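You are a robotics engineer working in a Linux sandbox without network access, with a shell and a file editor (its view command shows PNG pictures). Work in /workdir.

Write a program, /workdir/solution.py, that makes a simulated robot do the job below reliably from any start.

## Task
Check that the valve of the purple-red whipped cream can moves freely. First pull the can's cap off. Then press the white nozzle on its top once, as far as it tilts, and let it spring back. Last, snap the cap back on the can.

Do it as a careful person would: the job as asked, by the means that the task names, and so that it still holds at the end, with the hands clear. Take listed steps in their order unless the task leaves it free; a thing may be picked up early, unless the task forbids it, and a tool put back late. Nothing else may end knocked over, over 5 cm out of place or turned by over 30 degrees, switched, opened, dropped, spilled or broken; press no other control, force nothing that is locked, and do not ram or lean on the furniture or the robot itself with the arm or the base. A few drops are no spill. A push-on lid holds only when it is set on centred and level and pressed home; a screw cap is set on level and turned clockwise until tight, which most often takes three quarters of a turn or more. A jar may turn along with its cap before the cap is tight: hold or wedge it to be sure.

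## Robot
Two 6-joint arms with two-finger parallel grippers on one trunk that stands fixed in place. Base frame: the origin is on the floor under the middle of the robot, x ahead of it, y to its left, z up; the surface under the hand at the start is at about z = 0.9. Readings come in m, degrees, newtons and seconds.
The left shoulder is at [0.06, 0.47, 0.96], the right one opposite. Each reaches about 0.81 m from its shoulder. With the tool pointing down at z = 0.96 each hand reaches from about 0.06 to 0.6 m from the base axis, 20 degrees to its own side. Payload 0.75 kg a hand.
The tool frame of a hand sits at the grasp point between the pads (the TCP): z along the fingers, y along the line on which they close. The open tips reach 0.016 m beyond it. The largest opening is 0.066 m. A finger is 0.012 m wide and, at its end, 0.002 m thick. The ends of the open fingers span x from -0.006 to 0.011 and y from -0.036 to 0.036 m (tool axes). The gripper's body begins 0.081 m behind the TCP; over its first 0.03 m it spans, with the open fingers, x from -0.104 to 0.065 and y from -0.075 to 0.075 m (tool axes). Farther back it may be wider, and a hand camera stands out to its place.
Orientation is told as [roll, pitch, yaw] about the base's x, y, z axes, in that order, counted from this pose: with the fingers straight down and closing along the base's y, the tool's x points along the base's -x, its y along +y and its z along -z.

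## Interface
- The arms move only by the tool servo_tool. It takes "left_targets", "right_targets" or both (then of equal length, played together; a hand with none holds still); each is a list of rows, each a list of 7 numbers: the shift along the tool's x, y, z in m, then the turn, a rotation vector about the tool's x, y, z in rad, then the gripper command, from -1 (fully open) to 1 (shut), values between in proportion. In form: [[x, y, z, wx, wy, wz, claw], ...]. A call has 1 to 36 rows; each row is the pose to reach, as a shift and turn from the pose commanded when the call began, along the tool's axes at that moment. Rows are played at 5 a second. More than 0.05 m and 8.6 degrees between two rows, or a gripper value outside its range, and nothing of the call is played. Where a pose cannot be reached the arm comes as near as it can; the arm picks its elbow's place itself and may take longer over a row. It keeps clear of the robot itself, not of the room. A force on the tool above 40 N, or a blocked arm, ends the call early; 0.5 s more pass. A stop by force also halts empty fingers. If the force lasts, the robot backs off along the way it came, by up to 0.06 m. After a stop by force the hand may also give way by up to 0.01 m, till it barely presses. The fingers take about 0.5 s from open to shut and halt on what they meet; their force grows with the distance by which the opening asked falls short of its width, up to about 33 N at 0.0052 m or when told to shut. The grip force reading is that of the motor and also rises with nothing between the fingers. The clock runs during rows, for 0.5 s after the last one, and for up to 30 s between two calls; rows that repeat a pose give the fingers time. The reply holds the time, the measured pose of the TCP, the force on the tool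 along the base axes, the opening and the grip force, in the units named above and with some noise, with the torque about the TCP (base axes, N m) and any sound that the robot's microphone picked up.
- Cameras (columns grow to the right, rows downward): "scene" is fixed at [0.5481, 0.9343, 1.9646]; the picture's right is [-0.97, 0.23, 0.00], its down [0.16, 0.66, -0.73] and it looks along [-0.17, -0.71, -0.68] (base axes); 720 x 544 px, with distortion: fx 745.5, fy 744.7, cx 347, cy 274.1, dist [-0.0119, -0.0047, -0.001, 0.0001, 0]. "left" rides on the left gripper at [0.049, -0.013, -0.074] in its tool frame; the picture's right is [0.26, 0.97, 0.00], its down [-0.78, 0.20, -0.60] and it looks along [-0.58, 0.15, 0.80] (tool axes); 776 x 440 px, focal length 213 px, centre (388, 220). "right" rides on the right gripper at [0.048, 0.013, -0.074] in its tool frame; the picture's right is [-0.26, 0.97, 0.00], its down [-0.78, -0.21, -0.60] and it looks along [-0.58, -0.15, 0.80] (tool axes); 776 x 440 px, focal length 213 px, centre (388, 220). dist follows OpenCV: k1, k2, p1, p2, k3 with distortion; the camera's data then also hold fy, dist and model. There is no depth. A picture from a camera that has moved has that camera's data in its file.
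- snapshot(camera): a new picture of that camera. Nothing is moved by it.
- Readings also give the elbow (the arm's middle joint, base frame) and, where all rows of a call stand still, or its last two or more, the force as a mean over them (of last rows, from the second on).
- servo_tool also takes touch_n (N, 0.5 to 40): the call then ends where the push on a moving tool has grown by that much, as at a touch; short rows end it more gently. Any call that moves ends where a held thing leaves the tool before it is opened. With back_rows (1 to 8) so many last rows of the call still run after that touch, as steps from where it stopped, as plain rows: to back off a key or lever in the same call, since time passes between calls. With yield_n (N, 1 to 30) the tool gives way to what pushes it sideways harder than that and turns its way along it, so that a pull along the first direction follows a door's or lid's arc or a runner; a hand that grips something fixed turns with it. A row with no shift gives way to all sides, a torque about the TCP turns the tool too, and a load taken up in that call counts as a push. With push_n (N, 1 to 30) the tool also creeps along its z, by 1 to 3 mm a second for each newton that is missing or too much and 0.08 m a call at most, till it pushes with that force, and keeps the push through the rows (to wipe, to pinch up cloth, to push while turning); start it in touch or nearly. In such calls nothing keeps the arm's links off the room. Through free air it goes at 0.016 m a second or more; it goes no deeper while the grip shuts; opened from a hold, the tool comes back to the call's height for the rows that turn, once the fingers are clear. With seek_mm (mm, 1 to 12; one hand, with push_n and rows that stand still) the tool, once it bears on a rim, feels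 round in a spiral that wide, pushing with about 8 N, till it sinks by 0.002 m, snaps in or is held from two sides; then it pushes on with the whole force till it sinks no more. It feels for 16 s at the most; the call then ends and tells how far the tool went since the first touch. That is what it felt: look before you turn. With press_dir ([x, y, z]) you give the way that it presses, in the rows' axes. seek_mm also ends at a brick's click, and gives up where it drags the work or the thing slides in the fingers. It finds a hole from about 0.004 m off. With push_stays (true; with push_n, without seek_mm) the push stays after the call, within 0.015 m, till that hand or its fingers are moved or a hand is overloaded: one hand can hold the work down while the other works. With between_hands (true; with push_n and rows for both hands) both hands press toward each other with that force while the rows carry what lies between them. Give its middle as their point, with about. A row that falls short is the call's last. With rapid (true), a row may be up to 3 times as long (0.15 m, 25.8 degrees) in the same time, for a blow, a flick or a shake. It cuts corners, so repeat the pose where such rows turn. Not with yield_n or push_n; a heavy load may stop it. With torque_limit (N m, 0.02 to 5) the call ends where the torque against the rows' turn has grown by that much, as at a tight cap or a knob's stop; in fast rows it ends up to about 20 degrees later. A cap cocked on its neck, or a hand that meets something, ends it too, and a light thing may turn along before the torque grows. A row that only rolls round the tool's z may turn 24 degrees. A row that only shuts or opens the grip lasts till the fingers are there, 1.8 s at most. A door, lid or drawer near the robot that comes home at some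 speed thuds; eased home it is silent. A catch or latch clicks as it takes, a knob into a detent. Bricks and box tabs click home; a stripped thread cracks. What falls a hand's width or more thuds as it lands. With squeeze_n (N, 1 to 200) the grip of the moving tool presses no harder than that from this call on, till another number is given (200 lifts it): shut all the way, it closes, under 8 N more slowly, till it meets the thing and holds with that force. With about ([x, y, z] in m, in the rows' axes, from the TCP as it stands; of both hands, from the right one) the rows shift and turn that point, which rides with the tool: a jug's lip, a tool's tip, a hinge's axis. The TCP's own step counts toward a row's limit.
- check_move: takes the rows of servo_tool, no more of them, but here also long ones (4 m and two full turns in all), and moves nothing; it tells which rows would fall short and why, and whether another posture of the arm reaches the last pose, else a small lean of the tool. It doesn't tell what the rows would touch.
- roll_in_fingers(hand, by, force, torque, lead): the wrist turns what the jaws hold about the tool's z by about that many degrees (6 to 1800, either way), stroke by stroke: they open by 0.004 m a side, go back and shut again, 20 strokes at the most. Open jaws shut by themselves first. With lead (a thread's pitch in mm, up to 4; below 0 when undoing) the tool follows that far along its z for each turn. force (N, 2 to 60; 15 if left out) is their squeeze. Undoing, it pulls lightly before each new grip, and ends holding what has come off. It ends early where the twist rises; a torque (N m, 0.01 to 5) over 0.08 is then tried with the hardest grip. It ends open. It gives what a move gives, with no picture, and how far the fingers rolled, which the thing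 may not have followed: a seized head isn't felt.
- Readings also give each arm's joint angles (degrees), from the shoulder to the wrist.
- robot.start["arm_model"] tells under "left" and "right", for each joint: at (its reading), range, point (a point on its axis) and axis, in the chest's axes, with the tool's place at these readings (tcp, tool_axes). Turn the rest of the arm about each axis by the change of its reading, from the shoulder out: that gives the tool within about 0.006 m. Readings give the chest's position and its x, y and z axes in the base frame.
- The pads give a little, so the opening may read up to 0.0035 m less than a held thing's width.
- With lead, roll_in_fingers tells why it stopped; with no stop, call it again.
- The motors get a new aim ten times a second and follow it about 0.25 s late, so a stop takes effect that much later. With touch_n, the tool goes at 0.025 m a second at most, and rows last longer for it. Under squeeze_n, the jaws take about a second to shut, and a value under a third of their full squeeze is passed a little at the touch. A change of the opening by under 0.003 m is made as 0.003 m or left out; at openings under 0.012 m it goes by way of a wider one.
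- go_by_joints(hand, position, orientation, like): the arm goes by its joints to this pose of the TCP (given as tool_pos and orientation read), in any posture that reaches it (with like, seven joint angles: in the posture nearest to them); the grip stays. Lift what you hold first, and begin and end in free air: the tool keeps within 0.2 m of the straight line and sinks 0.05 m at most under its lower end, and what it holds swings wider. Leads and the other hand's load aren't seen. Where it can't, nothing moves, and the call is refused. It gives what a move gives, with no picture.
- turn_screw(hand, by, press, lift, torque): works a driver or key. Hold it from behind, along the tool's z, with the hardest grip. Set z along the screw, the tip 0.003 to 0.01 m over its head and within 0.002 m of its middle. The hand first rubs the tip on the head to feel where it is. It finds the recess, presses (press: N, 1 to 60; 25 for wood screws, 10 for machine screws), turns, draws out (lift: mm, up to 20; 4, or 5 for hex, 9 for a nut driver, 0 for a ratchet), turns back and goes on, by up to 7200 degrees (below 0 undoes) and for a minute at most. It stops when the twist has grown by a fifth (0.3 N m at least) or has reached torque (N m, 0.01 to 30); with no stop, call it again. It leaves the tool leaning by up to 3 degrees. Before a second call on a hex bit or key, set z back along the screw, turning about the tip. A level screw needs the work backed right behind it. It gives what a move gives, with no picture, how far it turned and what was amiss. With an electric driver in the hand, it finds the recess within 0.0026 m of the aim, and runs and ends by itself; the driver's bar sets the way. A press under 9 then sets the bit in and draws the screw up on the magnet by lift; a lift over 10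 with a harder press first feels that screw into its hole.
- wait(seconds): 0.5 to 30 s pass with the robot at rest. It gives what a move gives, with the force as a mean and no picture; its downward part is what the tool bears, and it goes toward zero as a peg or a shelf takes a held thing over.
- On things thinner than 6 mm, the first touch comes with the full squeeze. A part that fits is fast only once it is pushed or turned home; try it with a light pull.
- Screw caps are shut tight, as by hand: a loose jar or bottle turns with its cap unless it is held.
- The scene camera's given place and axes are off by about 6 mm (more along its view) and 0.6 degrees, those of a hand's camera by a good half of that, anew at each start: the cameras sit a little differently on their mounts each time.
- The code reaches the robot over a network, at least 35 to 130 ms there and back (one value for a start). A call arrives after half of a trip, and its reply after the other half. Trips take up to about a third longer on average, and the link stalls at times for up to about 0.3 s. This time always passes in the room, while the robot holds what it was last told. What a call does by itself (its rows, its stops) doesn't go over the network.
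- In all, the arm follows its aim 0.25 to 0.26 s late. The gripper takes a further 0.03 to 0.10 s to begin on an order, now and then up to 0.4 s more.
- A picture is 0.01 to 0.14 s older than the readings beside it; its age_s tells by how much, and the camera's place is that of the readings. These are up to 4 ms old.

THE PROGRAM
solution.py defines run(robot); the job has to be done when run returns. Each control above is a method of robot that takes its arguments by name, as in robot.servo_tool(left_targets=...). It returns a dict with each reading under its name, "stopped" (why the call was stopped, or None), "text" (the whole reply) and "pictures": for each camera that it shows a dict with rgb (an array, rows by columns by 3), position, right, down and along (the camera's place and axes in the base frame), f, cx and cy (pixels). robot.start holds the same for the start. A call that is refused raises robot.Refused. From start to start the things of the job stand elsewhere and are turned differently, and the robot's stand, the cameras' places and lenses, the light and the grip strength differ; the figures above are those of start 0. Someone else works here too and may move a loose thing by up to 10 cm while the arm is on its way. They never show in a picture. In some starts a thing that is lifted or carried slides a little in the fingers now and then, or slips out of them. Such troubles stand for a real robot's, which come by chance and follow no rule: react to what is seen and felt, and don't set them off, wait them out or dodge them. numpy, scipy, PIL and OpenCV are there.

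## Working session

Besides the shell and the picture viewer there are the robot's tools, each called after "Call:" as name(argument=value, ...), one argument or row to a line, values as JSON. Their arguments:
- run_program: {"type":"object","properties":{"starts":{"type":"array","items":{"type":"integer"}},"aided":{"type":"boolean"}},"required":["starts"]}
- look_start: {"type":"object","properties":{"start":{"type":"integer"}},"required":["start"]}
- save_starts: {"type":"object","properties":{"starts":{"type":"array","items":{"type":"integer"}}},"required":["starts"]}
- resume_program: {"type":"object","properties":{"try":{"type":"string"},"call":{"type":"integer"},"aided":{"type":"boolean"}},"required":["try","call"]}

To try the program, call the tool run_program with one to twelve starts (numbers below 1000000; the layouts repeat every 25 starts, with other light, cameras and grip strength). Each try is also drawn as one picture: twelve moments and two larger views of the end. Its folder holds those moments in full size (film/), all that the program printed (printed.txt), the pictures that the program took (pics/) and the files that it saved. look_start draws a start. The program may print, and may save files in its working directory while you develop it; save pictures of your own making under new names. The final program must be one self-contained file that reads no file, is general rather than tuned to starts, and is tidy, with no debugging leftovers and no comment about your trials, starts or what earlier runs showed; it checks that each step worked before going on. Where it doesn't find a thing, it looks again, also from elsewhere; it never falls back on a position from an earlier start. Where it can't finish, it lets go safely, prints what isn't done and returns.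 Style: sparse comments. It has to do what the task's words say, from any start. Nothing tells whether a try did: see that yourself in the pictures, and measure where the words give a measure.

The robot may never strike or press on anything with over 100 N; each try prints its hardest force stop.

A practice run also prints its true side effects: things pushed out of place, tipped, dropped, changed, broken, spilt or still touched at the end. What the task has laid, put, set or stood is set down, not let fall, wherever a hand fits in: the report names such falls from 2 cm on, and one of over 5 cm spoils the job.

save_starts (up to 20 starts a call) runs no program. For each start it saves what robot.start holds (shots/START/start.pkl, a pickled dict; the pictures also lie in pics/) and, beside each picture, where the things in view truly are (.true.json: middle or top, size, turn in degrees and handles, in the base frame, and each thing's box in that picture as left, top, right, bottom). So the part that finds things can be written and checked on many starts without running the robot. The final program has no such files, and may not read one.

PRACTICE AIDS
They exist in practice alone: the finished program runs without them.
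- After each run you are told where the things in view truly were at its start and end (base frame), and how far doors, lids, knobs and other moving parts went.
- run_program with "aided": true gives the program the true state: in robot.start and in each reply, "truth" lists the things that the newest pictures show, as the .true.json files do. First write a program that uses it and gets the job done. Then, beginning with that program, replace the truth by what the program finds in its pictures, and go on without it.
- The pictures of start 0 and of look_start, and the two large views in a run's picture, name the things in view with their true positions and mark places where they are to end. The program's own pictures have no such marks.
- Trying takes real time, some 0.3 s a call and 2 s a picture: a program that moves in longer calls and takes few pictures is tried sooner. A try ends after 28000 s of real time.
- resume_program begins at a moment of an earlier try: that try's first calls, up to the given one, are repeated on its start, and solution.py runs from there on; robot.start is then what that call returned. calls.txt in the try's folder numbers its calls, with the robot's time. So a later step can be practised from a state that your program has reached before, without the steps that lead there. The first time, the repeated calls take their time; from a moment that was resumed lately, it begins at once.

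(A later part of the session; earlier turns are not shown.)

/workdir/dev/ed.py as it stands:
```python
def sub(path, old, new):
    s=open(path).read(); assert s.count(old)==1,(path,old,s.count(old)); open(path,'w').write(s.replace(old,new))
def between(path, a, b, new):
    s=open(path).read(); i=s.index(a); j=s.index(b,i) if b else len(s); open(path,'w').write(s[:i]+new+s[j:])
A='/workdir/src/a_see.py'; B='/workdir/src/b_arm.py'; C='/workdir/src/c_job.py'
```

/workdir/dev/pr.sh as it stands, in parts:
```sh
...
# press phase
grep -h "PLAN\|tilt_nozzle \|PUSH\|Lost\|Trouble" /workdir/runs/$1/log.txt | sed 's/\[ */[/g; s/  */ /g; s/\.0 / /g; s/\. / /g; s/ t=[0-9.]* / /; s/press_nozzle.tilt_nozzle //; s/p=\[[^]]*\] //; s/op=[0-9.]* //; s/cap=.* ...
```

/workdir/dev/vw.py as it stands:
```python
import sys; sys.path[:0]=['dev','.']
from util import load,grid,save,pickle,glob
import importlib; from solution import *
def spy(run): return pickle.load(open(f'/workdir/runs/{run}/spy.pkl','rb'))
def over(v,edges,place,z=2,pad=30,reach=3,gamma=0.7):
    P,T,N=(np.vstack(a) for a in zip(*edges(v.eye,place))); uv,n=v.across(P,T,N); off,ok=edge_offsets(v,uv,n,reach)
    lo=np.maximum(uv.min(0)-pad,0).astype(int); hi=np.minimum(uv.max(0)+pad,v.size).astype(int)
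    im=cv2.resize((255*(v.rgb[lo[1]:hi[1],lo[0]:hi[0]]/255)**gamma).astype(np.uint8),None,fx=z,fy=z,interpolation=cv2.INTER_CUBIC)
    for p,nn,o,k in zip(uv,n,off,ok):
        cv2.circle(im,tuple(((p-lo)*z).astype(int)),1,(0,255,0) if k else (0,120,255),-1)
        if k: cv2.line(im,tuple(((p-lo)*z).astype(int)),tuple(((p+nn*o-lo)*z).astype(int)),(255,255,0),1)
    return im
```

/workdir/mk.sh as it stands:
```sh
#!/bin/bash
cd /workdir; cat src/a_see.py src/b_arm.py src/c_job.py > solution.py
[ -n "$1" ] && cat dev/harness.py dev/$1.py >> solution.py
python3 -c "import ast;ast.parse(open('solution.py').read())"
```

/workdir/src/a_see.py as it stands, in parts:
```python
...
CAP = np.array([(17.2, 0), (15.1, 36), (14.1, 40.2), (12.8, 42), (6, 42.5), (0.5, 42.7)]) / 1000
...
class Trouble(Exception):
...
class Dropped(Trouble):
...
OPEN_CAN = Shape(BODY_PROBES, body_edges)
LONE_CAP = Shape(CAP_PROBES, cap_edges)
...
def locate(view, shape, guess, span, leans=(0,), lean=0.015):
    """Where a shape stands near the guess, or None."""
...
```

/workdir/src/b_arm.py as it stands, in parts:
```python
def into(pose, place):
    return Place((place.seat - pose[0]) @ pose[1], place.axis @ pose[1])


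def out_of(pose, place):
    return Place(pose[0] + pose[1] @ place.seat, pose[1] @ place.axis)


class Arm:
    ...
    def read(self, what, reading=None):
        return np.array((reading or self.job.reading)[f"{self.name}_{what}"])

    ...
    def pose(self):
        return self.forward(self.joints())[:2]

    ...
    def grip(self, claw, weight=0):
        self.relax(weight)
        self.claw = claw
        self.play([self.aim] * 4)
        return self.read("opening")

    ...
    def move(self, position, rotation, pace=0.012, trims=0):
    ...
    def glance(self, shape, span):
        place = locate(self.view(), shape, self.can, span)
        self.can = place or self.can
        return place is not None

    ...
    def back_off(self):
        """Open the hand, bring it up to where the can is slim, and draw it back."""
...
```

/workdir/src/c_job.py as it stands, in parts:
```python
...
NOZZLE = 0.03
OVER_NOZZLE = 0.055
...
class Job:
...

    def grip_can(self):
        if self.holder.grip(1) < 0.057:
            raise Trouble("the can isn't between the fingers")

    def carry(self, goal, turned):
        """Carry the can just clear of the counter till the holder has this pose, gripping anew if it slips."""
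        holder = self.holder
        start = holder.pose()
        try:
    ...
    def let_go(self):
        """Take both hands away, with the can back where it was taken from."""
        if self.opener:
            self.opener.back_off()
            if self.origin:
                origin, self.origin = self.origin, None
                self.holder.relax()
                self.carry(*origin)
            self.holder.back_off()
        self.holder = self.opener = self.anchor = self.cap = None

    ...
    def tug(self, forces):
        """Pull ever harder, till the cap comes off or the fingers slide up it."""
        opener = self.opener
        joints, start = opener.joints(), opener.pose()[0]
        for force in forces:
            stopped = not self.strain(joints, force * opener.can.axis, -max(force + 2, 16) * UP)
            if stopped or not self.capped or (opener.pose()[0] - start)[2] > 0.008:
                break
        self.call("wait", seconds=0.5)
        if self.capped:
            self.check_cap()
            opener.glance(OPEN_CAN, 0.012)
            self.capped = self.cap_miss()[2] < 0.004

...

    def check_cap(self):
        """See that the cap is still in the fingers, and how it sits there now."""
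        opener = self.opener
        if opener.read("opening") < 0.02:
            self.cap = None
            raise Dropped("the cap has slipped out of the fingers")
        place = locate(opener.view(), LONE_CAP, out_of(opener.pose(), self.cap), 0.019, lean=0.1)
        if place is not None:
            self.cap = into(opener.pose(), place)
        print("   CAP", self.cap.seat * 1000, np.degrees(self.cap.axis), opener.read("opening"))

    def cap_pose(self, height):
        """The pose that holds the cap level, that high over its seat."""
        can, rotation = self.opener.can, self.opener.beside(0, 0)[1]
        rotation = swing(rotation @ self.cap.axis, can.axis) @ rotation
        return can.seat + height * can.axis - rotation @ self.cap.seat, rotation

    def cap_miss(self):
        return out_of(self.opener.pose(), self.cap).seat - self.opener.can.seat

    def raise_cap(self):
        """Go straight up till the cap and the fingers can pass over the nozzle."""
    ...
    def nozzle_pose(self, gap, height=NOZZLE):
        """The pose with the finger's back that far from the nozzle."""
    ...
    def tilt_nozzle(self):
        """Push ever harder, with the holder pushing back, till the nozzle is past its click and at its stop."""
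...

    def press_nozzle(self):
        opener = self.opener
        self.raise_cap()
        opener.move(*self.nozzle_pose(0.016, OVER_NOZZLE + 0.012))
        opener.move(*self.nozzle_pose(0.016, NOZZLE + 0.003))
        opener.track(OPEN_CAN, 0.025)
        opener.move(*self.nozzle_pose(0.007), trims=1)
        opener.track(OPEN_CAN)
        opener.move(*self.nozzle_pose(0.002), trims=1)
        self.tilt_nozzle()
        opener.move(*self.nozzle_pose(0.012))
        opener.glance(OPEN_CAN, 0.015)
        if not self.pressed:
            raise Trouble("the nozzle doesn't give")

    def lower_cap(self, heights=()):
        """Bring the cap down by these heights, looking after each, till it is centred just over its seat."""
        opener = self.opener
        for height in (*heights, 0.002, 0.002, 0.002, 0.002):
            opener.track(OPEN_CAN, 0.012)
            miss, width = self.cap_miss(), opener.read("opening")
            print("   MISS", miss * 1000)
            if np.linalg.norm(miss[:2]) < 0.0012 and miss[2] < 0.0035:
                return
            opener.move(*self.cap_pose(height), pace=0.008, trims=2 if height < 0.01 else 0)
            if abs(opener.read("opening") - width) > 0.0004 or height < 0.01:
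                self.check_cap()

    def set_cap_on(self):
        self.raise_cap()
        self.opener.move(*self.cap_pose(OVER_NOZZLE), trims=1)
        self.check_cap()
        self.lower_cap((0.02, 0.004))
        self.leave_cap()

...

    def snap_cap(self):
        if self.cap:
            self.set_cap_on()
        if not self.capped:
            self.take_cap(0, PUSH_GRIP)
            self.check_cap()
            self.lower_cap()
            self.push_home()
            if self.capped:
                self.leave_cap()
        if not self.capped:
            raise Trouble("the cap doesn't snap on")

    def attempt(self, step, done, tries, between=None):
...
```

```bash
cd /workdir && python3 - <<'E'
exec(open('/workdir/dev/ed.py').read())
between(C,'    def lower_cap(self','    def set_cap_on(','''    def lower_cap(self, heights=()):
        """Bring the cap down by these heights, looking after each, till it is centred just over its seat."""
        opener = self.opener
        for height in (*heights, 0.002, 0.002, 0.002, 0.002):
            miss = self.cap_miss()
            print("   MISS", miss * 1000)
            if np.linalg.norm(miss[:2]) < 0.0012 and miss[2] < 0.0035:
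                return
            opener.move(*self.cap_pose(height), pace=0.008, trims=2 if height < 0.01 else 0)
            self.check_cap(with_can=True)

''')
between(C,'    def check_cap(self','    def cap_pose(','''    def check_cap(self, with_can=False):
        """See that the cap is still in the fingers, and how it sits there now."""
        opener = self.opener
        if opener.read("opening") < 0.02:
            self.cap = None
            raise Dropped("the cap has slipped out of the fingers")
        view = opener.view()
        place = locate(view, LONE_CAP, out_of(opener.pose(), self.cap), 0.019, lean=0.1)
        if place is not None:
            self.cap = into(opener.pose(), place)
        print("   CAP", self.cap.seat * 1000, np.degrees(self.cap.axis), opener.read("opening"))
        if with_can:
            opener.can = locate(view, OPEN_CAN, opener.can, 0.012) or opener.can

''')
sub(C,'''            self.check_cap()
            opener.glance(OPEN_CAN, 0.012)
''','''            self.check_cap(with_can=True)
''')
sub(C,'''            self.check_cap()
            self.lower_cap()
''','''            self.check_cap(with_can=True)
            self.lower_cap()
''')
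between(C,'    def press_nozzle(self','    def lower_cap(','''    def press_nozzle(self):
        opener = self.opener
        self.check_can()
        self.raise_cap()
        opener.move(*self.nozzle_pose(0.016, OVER_NOZZLE + 0.012))
        opener.move(*self.nozzle_pose(0.016, NOZZLE + 0.003))
        for gap, span in ((0.007, 0.025), (0.002, 0.015)):
            opener.glance(OPEN_CAN, span)
            opener.move(*self.nozzle_pose(gap), trims=1)
        self.tilt_nozzle()
        opener.move(*self.nozzle_pose(0.012))
        opener.glance(OPEN_CAN, 0.015)
        if not self.pressed:
            raise Trouble("the nozzle doesn't give")

''')
sub(C,'''    def grip_can(self):
        if self.holder.grip(1) < 0.057:
            raise Trouble("the can isn't between the fingers")
''','''    def grip_can(self):
        self.holder.grip(1)
        self.check_can()

    def check_can(self):
        if self.holder.read("opening") < 0.057:
            raise Trouble("the can isn't between the fingers")
''')
sub(C,'''        if self.opener:
            self.opener.back_off()
''','''        if self.cap and not self.capped:
            self.attempt(self.set_cap_on, lambda: not self.cap, 2)
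        if self.opener:
            self.opener.back_off()
''')
sub(C,'''    def snap_cap(self):
''','''    def snap_cap(self):
        self.check_can()
''')
E
./mk.sh x1
```

```text
(no output)
```

Call:
run_program(
  starts=[36,25,26,27,28,29,30,31,32,33,34,35],
)

```text
start 36: the program ran to its end; ended at 120 s after 106 calls; force stops 0; side effects: none; picture: runs/028_start36/film.png
truly, at the start (base frame, m): whipped cream can middle [0.384, -0.029, 0.984], turned 55.0 degrees; can cap middle [0.384, -0.029, 1.088], turned 55.0 degrees; measuring jug middle [0.425, 0.74, 0.972], turned -80.0 degrees; kitchen scale tare button middle [0.548, 0.649, 0.919], slid to -0.0 (shut 0.0, open 0.002)
truly, at the end (base frame, m): whipped cream can middle [0.384, -0.029, 0.984], turned 54.0 degrees; can cap middle [0.384, -0.029, 1.088], turned 53.0 degrees; banana slice middle [0.735, -0.098, 0.937], turned 74.0 degrees
truly, parts that move: kitchen scale tare button slides from 0 (shut) to 2 (open) mm: -0 at the start, -0 to -0 on the way, -0 at the end; cream nozzle turns from 0 (shut) to 14 (open) degrees: 0 at the start, 0 to 14 on the way, -0 at the end; valve stem turns from -14 (shut) to 14 (open) degrees: -0 at the start, -0.5 to 2.1 on the way, 0 at the end

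start 25: the program ran to its end; ended at 135 s after 121 calls; force stops 0; side effects: none; picture: runs/028_start25/film.png
truly, at the start (base frame, m): whipped cream can middle [0.446, -0.182, 0.984], turned -17.0 degrees; can cap middle [0.446, -0.182, 1.088], turned -17.0 degrees; measuring jug middle [0.375, 0.69, 0.972], turned -80.0 degrees; kitchen scale tare button middle [0.498, 0.599, 0.919], slid to -0.0 (shut 0.0, open 0.002); kitchen scale middle [0.58, 0.66, 0.909], turned -86.0 degrees; stemless glass middle [0.67, 0.44, 0.96], turned -92.0 degrees
truly, at the end (base frame, m): whipped cream can middle [0.445, -0.183, 0.984], turned -16.0 degrees; can cap middle [0.445, -0.183, 1.088], turned -1.0 degrees; banana slice middle [0.685, -0.148, 0.937], turned 74.0 degrees; banana slice middle [0.697, -0.119, 0.934], turned -38.0 degrees; banana slice middle [0.717, -0.098, 0.931], turned -120.0 degrees; banana slice middle [0.716, -0.146, 0.931], turned 46.0 degrees; banana slice middle [0.716, -0.176, 0.939], turned -150.0 degrees; banana slice middle [0.751, -0.059, 0.936], turned 159.0 degrees; embossed plate middle [0.752, -0.124, 0.929], turned -78.0 degrees; glass of banana pudding middle [0.765, 0.023, 0.98], turned -92.0 degrees; banana slice middle [0.768, -0.118, 0.939], turned 99.0 degrees; banana slice middle [0.776, -0.084, 0.932], turned 74.0 degrees; banana slice middle [0.778, -0.116, 0.94], turned -81.0 degrees; banana slice middle [0.78, -0.054, 0.94], turned -10.0 degrees; banana slice middle [0.778, -0.148, 0.946], turned -93.0 degrees; banana slice middle [0.776, -0.15, 0.939], turned -176.0 degrees
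truly, parts that move: kitchen scale tare button slides from 0 (shut) to 2 (open) mm: -0 at the start, -0 to -0 on the way, -0 at the end; stand mixer beater turns from 0 (shut) to 180 (open) degrees: 0 at the start, 0 to 0 on the way, 0 at the end; cream nozzle turns from 0 (shut) to 14 (open) degrees: -0 at the start, -0 to 14 on the way, -0 at the end; valve stem turns from -14 (shut) to 14 (open) degrees: -0 at the start, -4.3 to 1.1 on the way, -0 at the end

start 26: the program ran to its end; ended at 131 s after 114 calls; force stops 0; side effects: none; picture: runs/028_start26/film.png
truly, at the start (base frame, m): whipped cream can middle [0.443, -0.074, 0.984], turned -116.0 degrees; can cap middle [0.443, -0.074, 1.088], turned -116.0 degrees; measuring jug middle [0.375, 0.64, 0.972], turned -80.0 degrees; kitchen scale tare button middle [0.498, 0.549, 0.919], slid to -0.0 (shut 0.0, open 0.002); kitchen scale middle [0.58, 0.61, 0.909], turned -86.0 degrees; stemless glass middle [0.67, 0.39, 0.96], turned -92.0 degrees
truly, at the end (base frame, m): whipped cream can middle [0.442, -0.074, 0.984], turned -115.0 degrees; can cap middle [0.442, -0.074, 1.088], turned -120.0 degrees; banana slice middle [0.685, -0.198, 0.937], turned 74.0 degrees; banana slice middle [0.697, -0.169, 0.934], turned -38.0 degrees; banana slice middle [0.716, -0.226, 0.939], turned -150.0 degrees; banana slice middle [0.716, -0.196, 0.931], turned 46.0 degrees; banana slice middle [0.717, -0.148, 0.931], turned -120.0 degrees; banana slice middle [0.747, -0.221, 0.932], turned 129.0 degrees; embossed plate middle [0.752, -0.174, 0.929], turned -78.0 degrees; banana slice middle [0.751, -0.109, 0.936], turned 159.0 degrees; glass of banana pudding middle [0.765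, -0.027, 0.98], turned -92.0 degrees; banana slice middle [0.768, -0.168, 0.939], turned 99.0 degrees; banana slice middle [0.778, -0.198, 0.946], turned -93.0 degrees; banana slice middle [0.776, -0.2, 0.939], turned -176.0 degrees; banana slice middle [0.778, -0.166, 0.94], turned -81.0 degrees; banana slice middle [0.775, -0.2, 0.931], turned 101.0 degrees
truly, parts that move: kitchen scale tare button slides from 0 (shut) to 2 (open) mm: -0 at the start, -0 to -0 on the way, -0 at the end; cream nozzle turns from 0 (shut) to 14 (open) degrees: 0 at the start, 0 to 14 on the way, 0 at the end; valve stem turns from -14 (shut) to 14 (open) degrees: -0 at the start, -2.3 to 1.3 on the way, 0 at the end

start 27: the program ran to its end; ended at 126 s after 115 calls; force stops 0; side effects: none; picture: runs/028_start27/film.png
truly, at the start (base frame, m): whipped cream can middle [0.438, -0.126, 0.984], turned -76.0 degrees; can cap middle [0.438, -0.126, 1.088], turned -76.0 degrees; measuring jug middle [0.375, 0.64, 0.972], turned -80.0 degrees; kitchen scale tare button middle [0.498, 0.549, 0.919], slid to -0.0 (shut 0.0, open 0.002); kitchen scale middle [0.58, 0.61, 0.909], turned -86.0 degrees; stemless glass middle [0.67, 0.39, 0.96], turned -92.0 degrees
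truly, at the end (base frame, m): whipped cream can middle [0.435, -0.126, 0.984], turned -74.0 degrees; can cap middle [0.435, -0.126, 1.088], turned -74.0 degrees; banana slice middle [0.697, -0.169, 0.934], turned -38.0 degrees; banana slice middle [0.685, -0.198, 0.937], turned 74.0 degrees; banana slice middle [0.717, -0.148, 0.931], turned -120.0 degrees; glass of banana pudding middle [0.765, -0.027, 0.98], turned -92.0 degrees; banana slice middle [0.751, -0.109, 0.936], turned 159.0 degrees; banana slice middle [0.716, -0.226, 0.939], turned -150.0 degrees; banana slice middle [0.716, -0.196, 0.931], turned 46.0 degrees; banana slice middle [0.78, -0.104, 0.94], turned -10.0 degrees; embossed plate middle [0.752, -0.174, 0.929], turned -78.0 degrees; banana slice middle [0.776, -0.134, 0.932], turned 74.0 degrees; banana slice middle [0.768, -0.168, 0.939], turned 99.0 degrees; banana slice middle [0.747, -0.221, 0.932], turned 129.0 degrees; banana slice middle [0.778, -0.166, 0.94], turned -81.0 degrees; banana slice middle [0.788, -0.166, 0.94], turned -81.0 degrees
truly, parts that move: kitchen scale tare button slides from 0 (shut) to 2 (open) mm: -0 at the start, -0 to -0 on the way, -0 at the end; cream nozzle turns from 0 (shut) to 14 (open) degrees: -0 at the start, -0 to 14 on the way, 0 at the end; valve stem turns from -14 (shut) to 14 (open) degrees: -0 at the start, -4.2 to -0 on the way, -0 at the end

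start 28: the program ran to its end; ended at 123 s after 112 calls; force stops 0; side effects: none; picture: runs/028_start28/film.png
truly, at the start (base frame, m): whipped cream can middle [0.55, -0.02, 0.984], turned -132.0 degrees; can cap middle [0.55, -0.02, 1.088], turned -132.0 degrees
truly, at the end (base frame, m): whipped cream can middle [0.55, -0.019, 0.984], turned -132.0 degrees; can cap middle [0.55, -0.019, 1.088], turned -131.0 degrees; banana slice middle [0.885, -0.048, 0.937], turned 74.0 degrees
truly, parts that move: cream nozzle turns from 0 (shut) to 14 (open) degrees: -0 at the start, -0 to 13.1 on the way, 0 at the end; valve stem turns from -14 (shut) to 14 (open) degrees: 0 at the start, -1.3 to 0.7 on the way, 0 at the end

start 29: the program ran to its end; ended at 148 s after 131 calls; force stops 1, the hardest at 40 N; side effects: none; picture: runs/028_start29/film.png
truly, at the start (base frame, m): whipped cream can middle [0.392, 0.021, 0.984], turned 73.0 degrees; can cap middle [0.392, 0.021, 1.088], turned 73.0 degrees
truly, at the end (base frame, m): whipped cream can middle [0.391, 0.021, 0.984], turned 73.0 degrees; can cap middle [0.391, 0.021, 1.088], turned 54.0 degrees; banana slice middle [0.685, -0.048, 0.937], turned 74.0 degrees; banana slice middle [0.697, -0.019, 0.934], turned -38.0 degrees; banana slice middle [0.716, -0.076, 0.939], turned -150.0 degrees; banana slice middle [0.716, -0.046, 0.931], turned 46.0 degrees; banana slice middle [0.717, 0.002, 0.931], turned -120.0 degrees; banana slice middle [0.747, -0.071, 0.932], turned 129.0 degrees; embossed plate middle [0.752, -0.024, 0.929], turned -78.0 degrees; banana slice middle [0.768, -0.018, 0.939], turned 99.0 degrees; banana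 slice middle [0.751, 0.041, 0.936], turned 159.0 degrees; banana slice middle [0.778, -0.048, 0.946], turned -93.0 degrees; banana slice middle [0.776, -0.081, 0.934], turned -65.0 degrees; banana slice middle [0.776, -0.05, 0.939], turned -176.0 degrees
truly, parts that move: cream nozzle turns from 0 (shut) to 14 (open) degrees: -0 at the start, -0 to 11.5 on the way, 0 at the end; valve stem turns from -14 (shut) to 14 (open) degrees: -0 at the start, -3.1 to 0.7 on the way, -0 at the end

start 30: the program ran to its end; ended at 123 s after 107 calls; force stops 0; side effects: none; picture: runs/028_start30/film.png
truly, at the start (base frame, m): whipped cream can middle [0.405, 0.076, 0.984], turned 124.0 degrees; can cap middle [0.405, 0.076, 1.088], turned 124.0 degrees; stand mixer beater middle [0.72, -0.56, 1.031], turned to 0.0 degrees (shut 0.0, open 180.0)
truly, at the end (base frame, m): whipped cream can middle [0.402, 0.074, 0.984], turned 122.0 degrees; can cap middle [0.402, 0.074, 1.088], turned 131.0 degrees; banana slice middle [0.735, -0.148, 0.937], turned 74.0 degrees
truly, parts that move: stand mixer beater turns from 0 (shut) to 180 (open) degrees: 0 at the start, 0 to 0 on the way, 0 at the end; cream nozzle turns from 0 (shut) to 14 (open) degrees: 0 at the start, 0 to 14 on the way, 0 at the end; valve stem turns from -14 (shut) to 14 (open) degrees: -0 at the start, -1.8 to 1.6 on the way, -0 at the end

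start 31: the program ran to its end; ended at 121 s after 106 calls; force stops 0; side effects: none; picture: runs/028_start31/film.png
truly, at the start (base frame, m): whipped cream can middle [0.448, 0.095, 0.984], turned -141.0 degrees; can cap middle [0.448, 0.095, 1.088], turned -141.0 degrees; stand mixer beater middle [0.67, -0.56, 1.031], turned to 0.0 degrees (shut 0.0, open 180.0); mixer bowl middle [0.67, -0.578, 1.016], turned -90.0 degrees
truly, at the end (base frame, m): whipped cream can middle [0.448, 0.095, 0.984], turned -141.0 degrees; can cap middle [0.448, 0.095, 1.088], turned -145.0 degrees; banana slice middle [0.685, -0.148, 0.937], turned 74.0 degrees; banana slice middle [0.697, -0.119, 0.934], turned -38.0 degrees; banana slice middle [0.717, -0.098, 0.931], turned -120.0 degrees; banana slice middle [0.716, -0.146, 0.931], turned 46.0 degrees; vanilla wafer middle [0.767, 0.01, 1.005], turned -92.0 degrees; banana slice middle [0.716, -0.176, 0.939], turned -150.0 degrees; banana slice middle [0.751, -0.059, 0.936], turned 159.0 degrees; glass of banana pudding middle [0.765, 0.023, 0.98], turned -92.0 degrees; embossed plate middle [0.752, -0.124, 0.929], turned -78.0 degrees; banana slice middle [0.747, -0.171, 0.932], turned 129.0 degrees; banana slice middle [0.768, -0.118, 0.939], turned 99.0 degrees; banana slice middle [0.78, -0.054, 0.94], turned -10.0 degrees; banana slice middle [0.776, -0.084, 0.932], turned 74.0 degrees; banana slice middle [0.778, -0.116, 0.94], turned -81.0 degrees
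truly, parts that move: stand mixer beater turns from 0 (shut) to 180 (open) degrees: 0 at the start, 0 to 0 on the way, 0 at the end; cream nozzle turns from 0 (shut) to 14 (open) degrees: -0 at the start, -0 to 14 on the way, 0 at the end; valve stem turns from -14 (shut) to 14 (open) degrees: 0 at the start, -1.8 to 0 on the way, 0 at the end

start 32: the program ran to its end; ended at 112 s after 105 calls; force stops 0; side effects: none; picture: runs/028_start32/film.png
truly, at the start (base frame, m): whipped cream can middle [0.379, -0.115, 0.984], turned -12.0 degrees; can cap middle [0.379, -0.115, 1.088], turned -12.0 degrees; measuring jug middle [0.375, 0.69, 0.972], turned -80.0 degrees; kitchen scale tare button middle [0.498, 0.599, 0.919], slid to -0.0 (shut 0.0, open 0.002); kitchen scale middle [0.58, 0.66, 0.909], turned -86.0 degrees; stemless glass middle [0.67, 0.44, 0.96], turned -92.0 degrees
truly, at the end (base frame, m): whipped cream can middle [0.378, -0.114, 0.984], turned -12.0 degrees; can cap middle [0.378, -0.114, 1.088], turned -16.0 degrees; banana slice middle [0.685, -0.148, 0.937], turned 74.0 degrees; banana slice middle [0.697, -0.119, 0.934], turned -38.0 degrees; banana slice middle [0.717, -0.098, 0.931], turned -120.0 degrees
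truly, parts that move: kitchen scale tare button slides from 0 (shut) to 2 (open) mm: -0 at the start, -0 to -0 on the way, -0 at the end; cream nozzle turns from 0 (shut) to 14 (open) degrees: -0 at the start, -0 to 14 on the way, 0 at the end; valve stem turns from -14 (shut) to 14 (open) degrees: -0 at the start, -1 to 0.6 on the way, 0 at the end

start 33: the program ran to its end; ended at 114 s after 104 calls; force stops 0; side effects: none; picture: runs/028_start33/film.png
truly, at the start (base frame, m): whipped cream can middle [0.477, 0.034, 0.984], turned 4.0 degrees; can cap middle [0.477, 0.034, 1.088], turned 4.0 degrees; stand mixer beater middle [0.67, -0.51, 1.031], turned to 0.0 degrees (shut 0.0, open 180.0); mixer bowl middle [0.67, -0.528, 1.016], turned -90.0 degrees
truly, at the end (base frame, m): whipped cream can middle [0.477, 0.034, 0.984], turned 4.0 degrees; can cap middle [0.477, 0.034, 1.088], turned 1.0 degrees; banana slice middle [0.685, -0.098, 0.937], turned 74.0 degrees; banana slice middle [0.697, -0.069, 0.934], turned -38.0 degrees; banana slice middle [0.716, -0.126, 0.939], turned -150.0 degrees; banana slice middle [0.717, -0.048, 0.931], turned -120.0 degrees; banana slice middle [0.716, -0.096, 0.931], turned 46.0 degrees; banana slice middle [0.747, -0.121, 0.932], turned 129.0 degrees; embossed plate middle [0.752, -0.074, 0.929], turned -78.0 degrees; banana slice middle [0.751, -0.009, 0.936], turned 159.0 degrees; banana slice middle [0.768, -0.068, 0.939], turned 99.0 degrees; glass of banana pudding middle [0.765, 0.073, 0.98], turned -92.0 degrees; banana slice middle [0.778, -0.098, 0.946], turned -93.0 degrees; banana slice middle [0.776, -0.1, 0.939], turned -176.0 degrees; banana slice middle [0.778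, -0.066, 0.94], turned -81.0 degrees; banana slice middle [0.775, -0.1, 0.931], turned 101.0 degrees
truly, parts that move: stand mixer beater turns from 0 (shut) to 180 (open) degrees: 0 at the start, 0 to 0 on the way, 0 at the end; cream nozzle turns from 0 (shut) to 14 (open) degrees: 0 at the start, 0 to 14 on the way, 0 at the end; valve stem turns from -14 (shut) to 14 (open) degrees: 0 at the start, -0.4 to 4 on the way, -0 at the end

start 34: the program ran to its end; ended at 111 s after 102 calls; force stops 0; side effects: none; picture: runs/028_start34/film.png
truly, at the start (base frame, m): whipped cream can middle [0.471, -0.095, 0.984], turned 110.0 degrees; can cap middle [0.471, -0.095, 1.088], turned 110.0 degrees; measuring jug middle [0.375, 0.69, 0.972], turned -80.0 degrees; kitchen scale tare button middle [0.498, 0.599, 0.919], slid to -0.0 (shut 0.0, open 0.002); kitchen scale middle [0.58, 0.66, 0.909], turned -86.0 degrees; stemless glass middle [0.67, 0.44, 0.96], turned -92.0 degrees
truly, at the end (base frame, m): whipped cream can middle [0.47, -0.095, 0.984], turned 110.0 degrees; can cap middle [0.47, -0.095, 1.088], turned 114.0 degrees; banana slice middle [0.685, -0.148, 0.937], turned 74.0 degrees; banana slice middle [0.697, -0.119, 0.934], turned -38.0 degrees; banana slice middle [0.717, -0.098, 0.931], turned -120.0 degrees; glass of banana pudding middle [0.765, 0.023, 0.98], turned -92.0 degrees; banana slice middle [0.716, -0.176, 0.939], turned -150.0 degrees; banana slice middle [0.751, -0.059, 0.936], turned 159.0 degrees; banana slice middle [0.716, -0.146, 0.931], turned 46.0 degrees; embossed plate middle [0.752, -0.124, 0.929], turned -78.0 degrees; banana slice middle [0.78, -0.054, 0.94], turned -10.0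 degrees; banana slice middle [0.747, -0.171, 0.932], turned 129.0 degrees; banana slice middle [0.776, -0.084, 0.932], turned 74.0 degrees; banana slice middle [0.768, -0.118, 0.939], turned 99.0 degrees; banana slice middle [0.778, -0.116, 0.94], turned -81.0 degrees; banana slice middle [0.788, -0.116, 0.94], turned -81.0 degrees
truly, parts that move: kitchen scale tare button slides from 0 (shut) to 2 (open) mm: -0 at the start, -0 to -0 on the way, -0 at the end; cream nozzle turns from 0 (shut) to 14 (open) degrees: 0 at the start, 0 to 14 on the way, 0 at the end; valve stem turns from -14 (shut) to 14 (open) degrees: -0 at the start, -0.4 to 2.5 on the way, 0 at the end

start 35: the program ran to its end; ended at 131 s after 119 calls; force stops 0; side effects: none; picture: runs/028_start35/film.png
truly, at the start (base frame, m): whipped cream can middle [0.376, -0.042, 0.984], turned -54.0 degrees; can cap middle [0.376, -0.042, 1.088], turned -54.0 degrees; measuring jug middle [0.325, 0.64, 0.972], turned -80.0 degrees; kitchen scale tare button middle [0.448, 0.549, 0.919], slid to -0.0 (shut 0.0, open 0.002); kitchen scale middle [0.53, 0.61, 0.909], turned -86.0 degrees; stemless glass middle [0.62, 0.39, 0.96], turned -92.0 degrees; top utensil unit drawer middle [0.473, 0.48, 0.78], slid to 0.0 (shut 0.0, open 0.475)
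truly, at the end (base frame, m): whipped cream can middle [0.375, -0.043, 0.984], turned -51.0 degrees; can cap middle [0.375, -0.043, 1.088], turned -61.0 degrees; banana slice middle [0.635, -0.198, 0.937], turned 74.0 degrees; banana slice middle [0.647, -0.169, 0.934], turned -38.0 degrees; banana slice middle [0.667, -0.148, 0.931], turned -120.0 degrees; banana slice middle [0.666, -0.226, 0.939], turned -150.0 degrees; banana slice middle [0.666, -0.196, 0.931], turned 46.0 degrees; vanilla wafer middle [0.713, -0.011, 1.009], turned -114.0 degrees; glass of banana pudding middle [0.715, -0.027, 0.98], turned -92.0 degrees; banana slice middle [0.701, -0.109, 0.936], turned 159.0 degrees; banana slice middle [0.697, -0.221, 0.932], turned 129.0 degrees; embossed plate middle [0.702, -0.174, 0.929], turned -78.0 degrees
truly, parts that move: kitchen scale tare button slides from 0 (shut) to 2 (open) mm: -0 at the start, -0 to -0 on the way, -0 at the end; top utensil unit drawer slides from 0 (shut) to 475 (open) mm: 0 at the start, 0 to 0 on the way, 0 at the end; cream nozzle turns from 0 (shut) to 14 (open) degrees: -0 at the start, -0 to 13.3 on the way, 0 at the end; valve stem turns from -14 (shut) to 14 (open) degrees: 0 at the start, -2.2 to 0 on the way, -0 at the end
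```

```bash
cd /workdir && python3 dev/sm.py 028 | cut -c1-200 | sed 's/miss=.*heard/heard/'; for s in 28 29 35; do echo; grep "PLAN" runs/028_start$s/log.txt | cut -c1-200; grep -A3 "tilt_nozzle [lr] t" runs/028_start$s/log.txt | grep "tilt_nozzle [lr] t\|PUSH" | sed 's/\[ */[/g; s/  */ /g; s/press_nozzle.tilt_nozzle//; s/ t=[0-9.]* p=[^]]*\]//; s/op=[0-9.]*//' | paste -d' ' - - | cut -c1-200; done
```

```text
  25 grips=[64.6, 34.8, 32.8] tug=2 click=[3] steps=9 Fmax=24 push=3 op=32.8 heard=[pop, click, snap] slid=[1 1 0 0 0 0 0 7]
  26 grips=[64.5, 34.8, 34.0] tug=2 click=[] steps=15 Fmax=34 push=5 op=33.8 heard=[pop, snap] slid=[0 0 0 0 7]
  27 grips=[64.8, 34.8, 34.0] tug=2 click=[4] steps=10 Fmax=33 push=4 op=34.0 heard=[pop, click, snap] slid=[1 1 1 0 1 6]
  28 grips=[65.0, 34.9, 34.2] tug=3 click=[5] steps=11 Fmax=33 push=3 op=34.2 heard=[pop, click, snap] slid=[1 0 0 0 0 6]
  29 grips=[65.0, 35.0, 33.4, 33.1] tug=7 click=[5] steps=7 Fmax=39 push=13 op=32.7 heard=[pop, click, snap] slid=[ 1  1  1  0 10  4  1  
        #92 snap_cap/push_home l t=99.9 p=[ 390.1   26.  1081.6] F=[-1  1  1] op=33.8  stopped in row 3 (left hand): the force on the tool passed its limit at 40 N (the readings are from after the sto
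           NOTE snap_cap Trouble("the cap doesn't snap on")
  30 grips=[64.5, 34.3, 33.0] tug=5 click=[5] steps=10 Fmax=28 push=4 op=33.0 heard=[pop, click, snap] slid=[1 1 0 5]
  31 grips=[65.0, 34.8, 34.4] tug=2 click=[3] steps=8 Fmax=29 push=3 op=34.0 heard=[pop, click, snap] slid=[1 1 0 1 2 5 2 0 0]
  32 grips=[64.7, 34.7, 33.9] tug=2 click=[4] steps=9 Fmax=27 push=2 op=33.9 heard=[pop, click, snap] slid=[0 1 0 1 2 3 0 1 5]
  33 grips=[64.4, 34.8, 34.2] tug=3 click=[6] steps=12 Fmax=35 push=4 op=34.2 heard=[pop, click, snap] slid=[1 1 0 1 7]
  34 grips=[64.5, 33.9, 32.8] tug=3 click=[4] steps=8 Fmax=22 push=3 op=32.8 heard=[pop, click, snap] slid=[1 1 1 1 5]
  35 grips=[64.7, 33.4, 33.4] tug=4 click=[6] steps=14 Fmax=36 push=4 op=33.4 heard=[pop, click, snap] slid=[2 1 1 1 1 5]
  36 grips=[64.8, 33.8, 33.0] tug=2 click=[3] steps=9 Fmax=32 push=3 op=33.0 heard=[pop, click, snap] slid=[1 0 0 1 1 1 5]

     PLAN turn=-134 holder=right cost=4.8 side=-1 shift=False askew=-2 [ 0.1 50.7  0. ] [ 0.1 50.7  0. ] [  1.8 -44.5  26. ] [  2.7 -52.5  28. ]
#52  l F=[-1 2 -3]    PUSH 2 [0.5 -0.8 1.5] [0. 0. 0.] [2.6 1.3 16. ] [-0.8 0.1 0.5]
#54  l F=[-1 4 1]    PUSH 4 [2.2 0.4 2.1] [0.4 -0.4 -1. ] [3. -0.4 16.6] [-0.6 -0. 0.5]
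#56  l F=[22 -8 13]    PUSH 6 [2.1 0.3 -1.8] [0.2 -0.2 -2.5] [1.1 -3.2 17. ] [-0.7 0.2 0.6]
#58  l F=[15 0 6]    PUSH 8 [2.5 0.6 -1.8] [0.1 -0.1 -1.3] [-3. -5.9 15. ] [-0.6 0.1 0.5]
#60  l F=[1 12 -4]    PUSH 10 [3.8 0. -1.3] [-0.2 0.2 -0.1] [1.4 -5.2 16.5] [-0.4 0. 0.5]
#62  l F=[8 9 -1]  ['heard: click']   PUSH 12 [5.2 0.2 -0.1] [-0.2 0.2 0.9] [-0.2 -7.8 15.9] [-0.4 0.1 0.5]
#64  l F=[2 16 -3]    PUSH 14 [6.4 1. 0.3] [-0.3 0.3 1. ] [-3.8 -9.2 16.5] [0.2 0. 0.3]
#66  l F=[31 -2 12]    PUSH 16 [6.5 0.9 0.3] [-0.8 0.8 0.7] [-5.3 -9.9 15.6] [0.1 0.3 0.3]
#68  l F=[8 18 -1]    PUSH 18 [7.2 0.4 0.1] [-1.3 1.2 0.5] [-6.8 -12.1 16.7] [0.2 0.3 0.3]
#70  l F=[5 21 -1]    PUSH 20 [7.2 0.7 0.3] [-1.5 1.4 0.5] [-17. -19.9 13.3] [0.4 0.2 0.3]
#72  l F=[14 18 3]    PUSH 22 [6.7 0.4 0.1] [-1.8 1.8 0.3] [-12. -15.4 15.6] [0. 0.3 0.4]
#74  l F=[20 -15 6]   

     PLAN turn=75 holder=right cost=3.3 side=1 shift=False askew=16 [ 0.5 71.8  0. ] [ 0.5 71.8  0. ] [  0.1 -53.1  42. ] [  1.3 -21.1  38. ]
#48  l F=[2 -6 -2]    PUSH 2 [-0.1 -1.2 -1.2] [0. 0. 0.] [-1.8 -1.2 11.6] [0. -0.3 0.1]
#50  l F=[7 -24 6]    PUSH 4 [0.8 -1.3 -1.5] [-0.8 0.2 0.9] [-1.2 5.1 12.3] [0.2 -0.1 0. ]
#52  l F=[9 -26 5]    PUSH 6 [1.8 -1.2 -0.9] [-1.6 0.4 1.9] [0. 5.7 14.8] [0.1 -0.2 0.1]
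#54  l F=[8 -30 8]    PUSH 8 [3.2 0.3 -0.7] [-2.5 0.7 2.6] [-0.5 9.3 13.5] [0.1 -0.2 0.1]
#56  l F=[8 -29 6]    PUSH 10 [4. -0.4 -0.9] [-2.3 0.6 3.1] [0.2 12.7 14.6] [-0. -0.2 0.1]
#58  l F=[6 -35 6]  ['heard: click']   PUSH 12 [5.3 0.2 -1. ] [-2.5 0.7 3.7] [2.5 15. 13.6] [0. -0.2 0.1]
#60  l F=[6 -38 4]    PUSH 14 [6.4 0.9 -1. ] [-2.4 0.7 4.4] [1. 18.6 14.2] [0. -0.2 0. ]
#62  l F=[-7 20 -9]   

     PLAN turn=-54 holder=left cost=1.0 side=-1 shift=False askew=-12 [  0.  -58.6   0. ] [  0.  -58.6   0. ] [ 0.1 53.8 42. ] [ 0.3 37.8 38. ]
#48  r F=[-2 -5 -3]    PUSH 2 [1.5 0.8 2.9] [0. 0. 0.] [2.3 -6.4 15.4] [0.3 -1.1 0. ]
#50  r F=[0 8 8]    PUSH 4 [2. 0.6 3. ] [-0.5 -0.3 -2. ] [3.8 -6.4 15.1] [0.3 -1.1 -0. ]
#52  r F=[-5 3 4]    PUSH 6 [1.1 -0.3 -0.8] [-0.8 -0.6 -3.2] [1.3 0.1 12.9] [0.2 -1.1 0. ]
#54  r F=[-5 4 5]    PUSH 8 [1.9 -0.1 -1.1] [-0.7 -0.5 -2.6] [3.2 -0.7 13.8] [0.3 -1. 0. ]
#56  r F=[-7 7 5]    PUSH 10 [2.5 0.1 -1.3] [-0.6 -0.5 -1.8] [2.8 0. 14. ] [0.2 -0.9 0. ]
#58  r F=[-11 1 -1]    PUSH 12 [2.8 0.4 -1.4] [-0.7 -0.5 -1. ] [4.5 -3.7 12.6] [0.2 -0.8 0. ]
#60  r F=[-9 11 3]  ['heard: click']   PUSH 14 [4.2 0.9 -1.2] [-0.9 -0.7 -0. ] [5.7 -3.3 12.8] [0.1 -0.7 0. ]
#62  r F=[-4 22 8]    PUSH 16 [4.4 0.8 -1. ] [-1.4 -1. 0.8] [6.7 -4.3 13.1] [0.1 -0.5 0.2]
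#64  r F=[-3 29 12]    PUSH 18 [5.2 1.1 -1. ] [-1.8 -1.3 1.6] [9.4 -10. 14.1] [0. -0.4 0.2]
#66  r F=[-5 30 10]    PUSH 20 [6.1 0.8 -1. ] [-2.5 -1.8 2.3] [10.5 -12.2 15.4] [0.1 -0.2 0.2]
#68  r F=[-7 29 6]    PUSH 22 [7. 0.3 -1.1] [-2.9 -2.1 3. ] [10.8 -13.7 13.5] [0.2 -0.1 0.2]
#70  r F=[-8 34 8]    PUSH 24 [7.8 -0.1 0.1] [-3. -2.2 3.9] [11.4 -12. 10.7] [-0.1 -0.1 0.2]
#72  r F=[-13 26 3]    PUSH 26 [7.5 -0.2 -0.1] [-3. -2.1 3.9] [13.6 -16.2 12.5] [0. 0. 0.2]
#74  r F=[-12 30 6]    PUSH 28 [7.6 -0.3 -0. ] [-2.9 -2.1 4. ] [13.6 -13.8 12. ] [0. 0.1 0.1]
#76  r F=[-5 -15 -6]   
```

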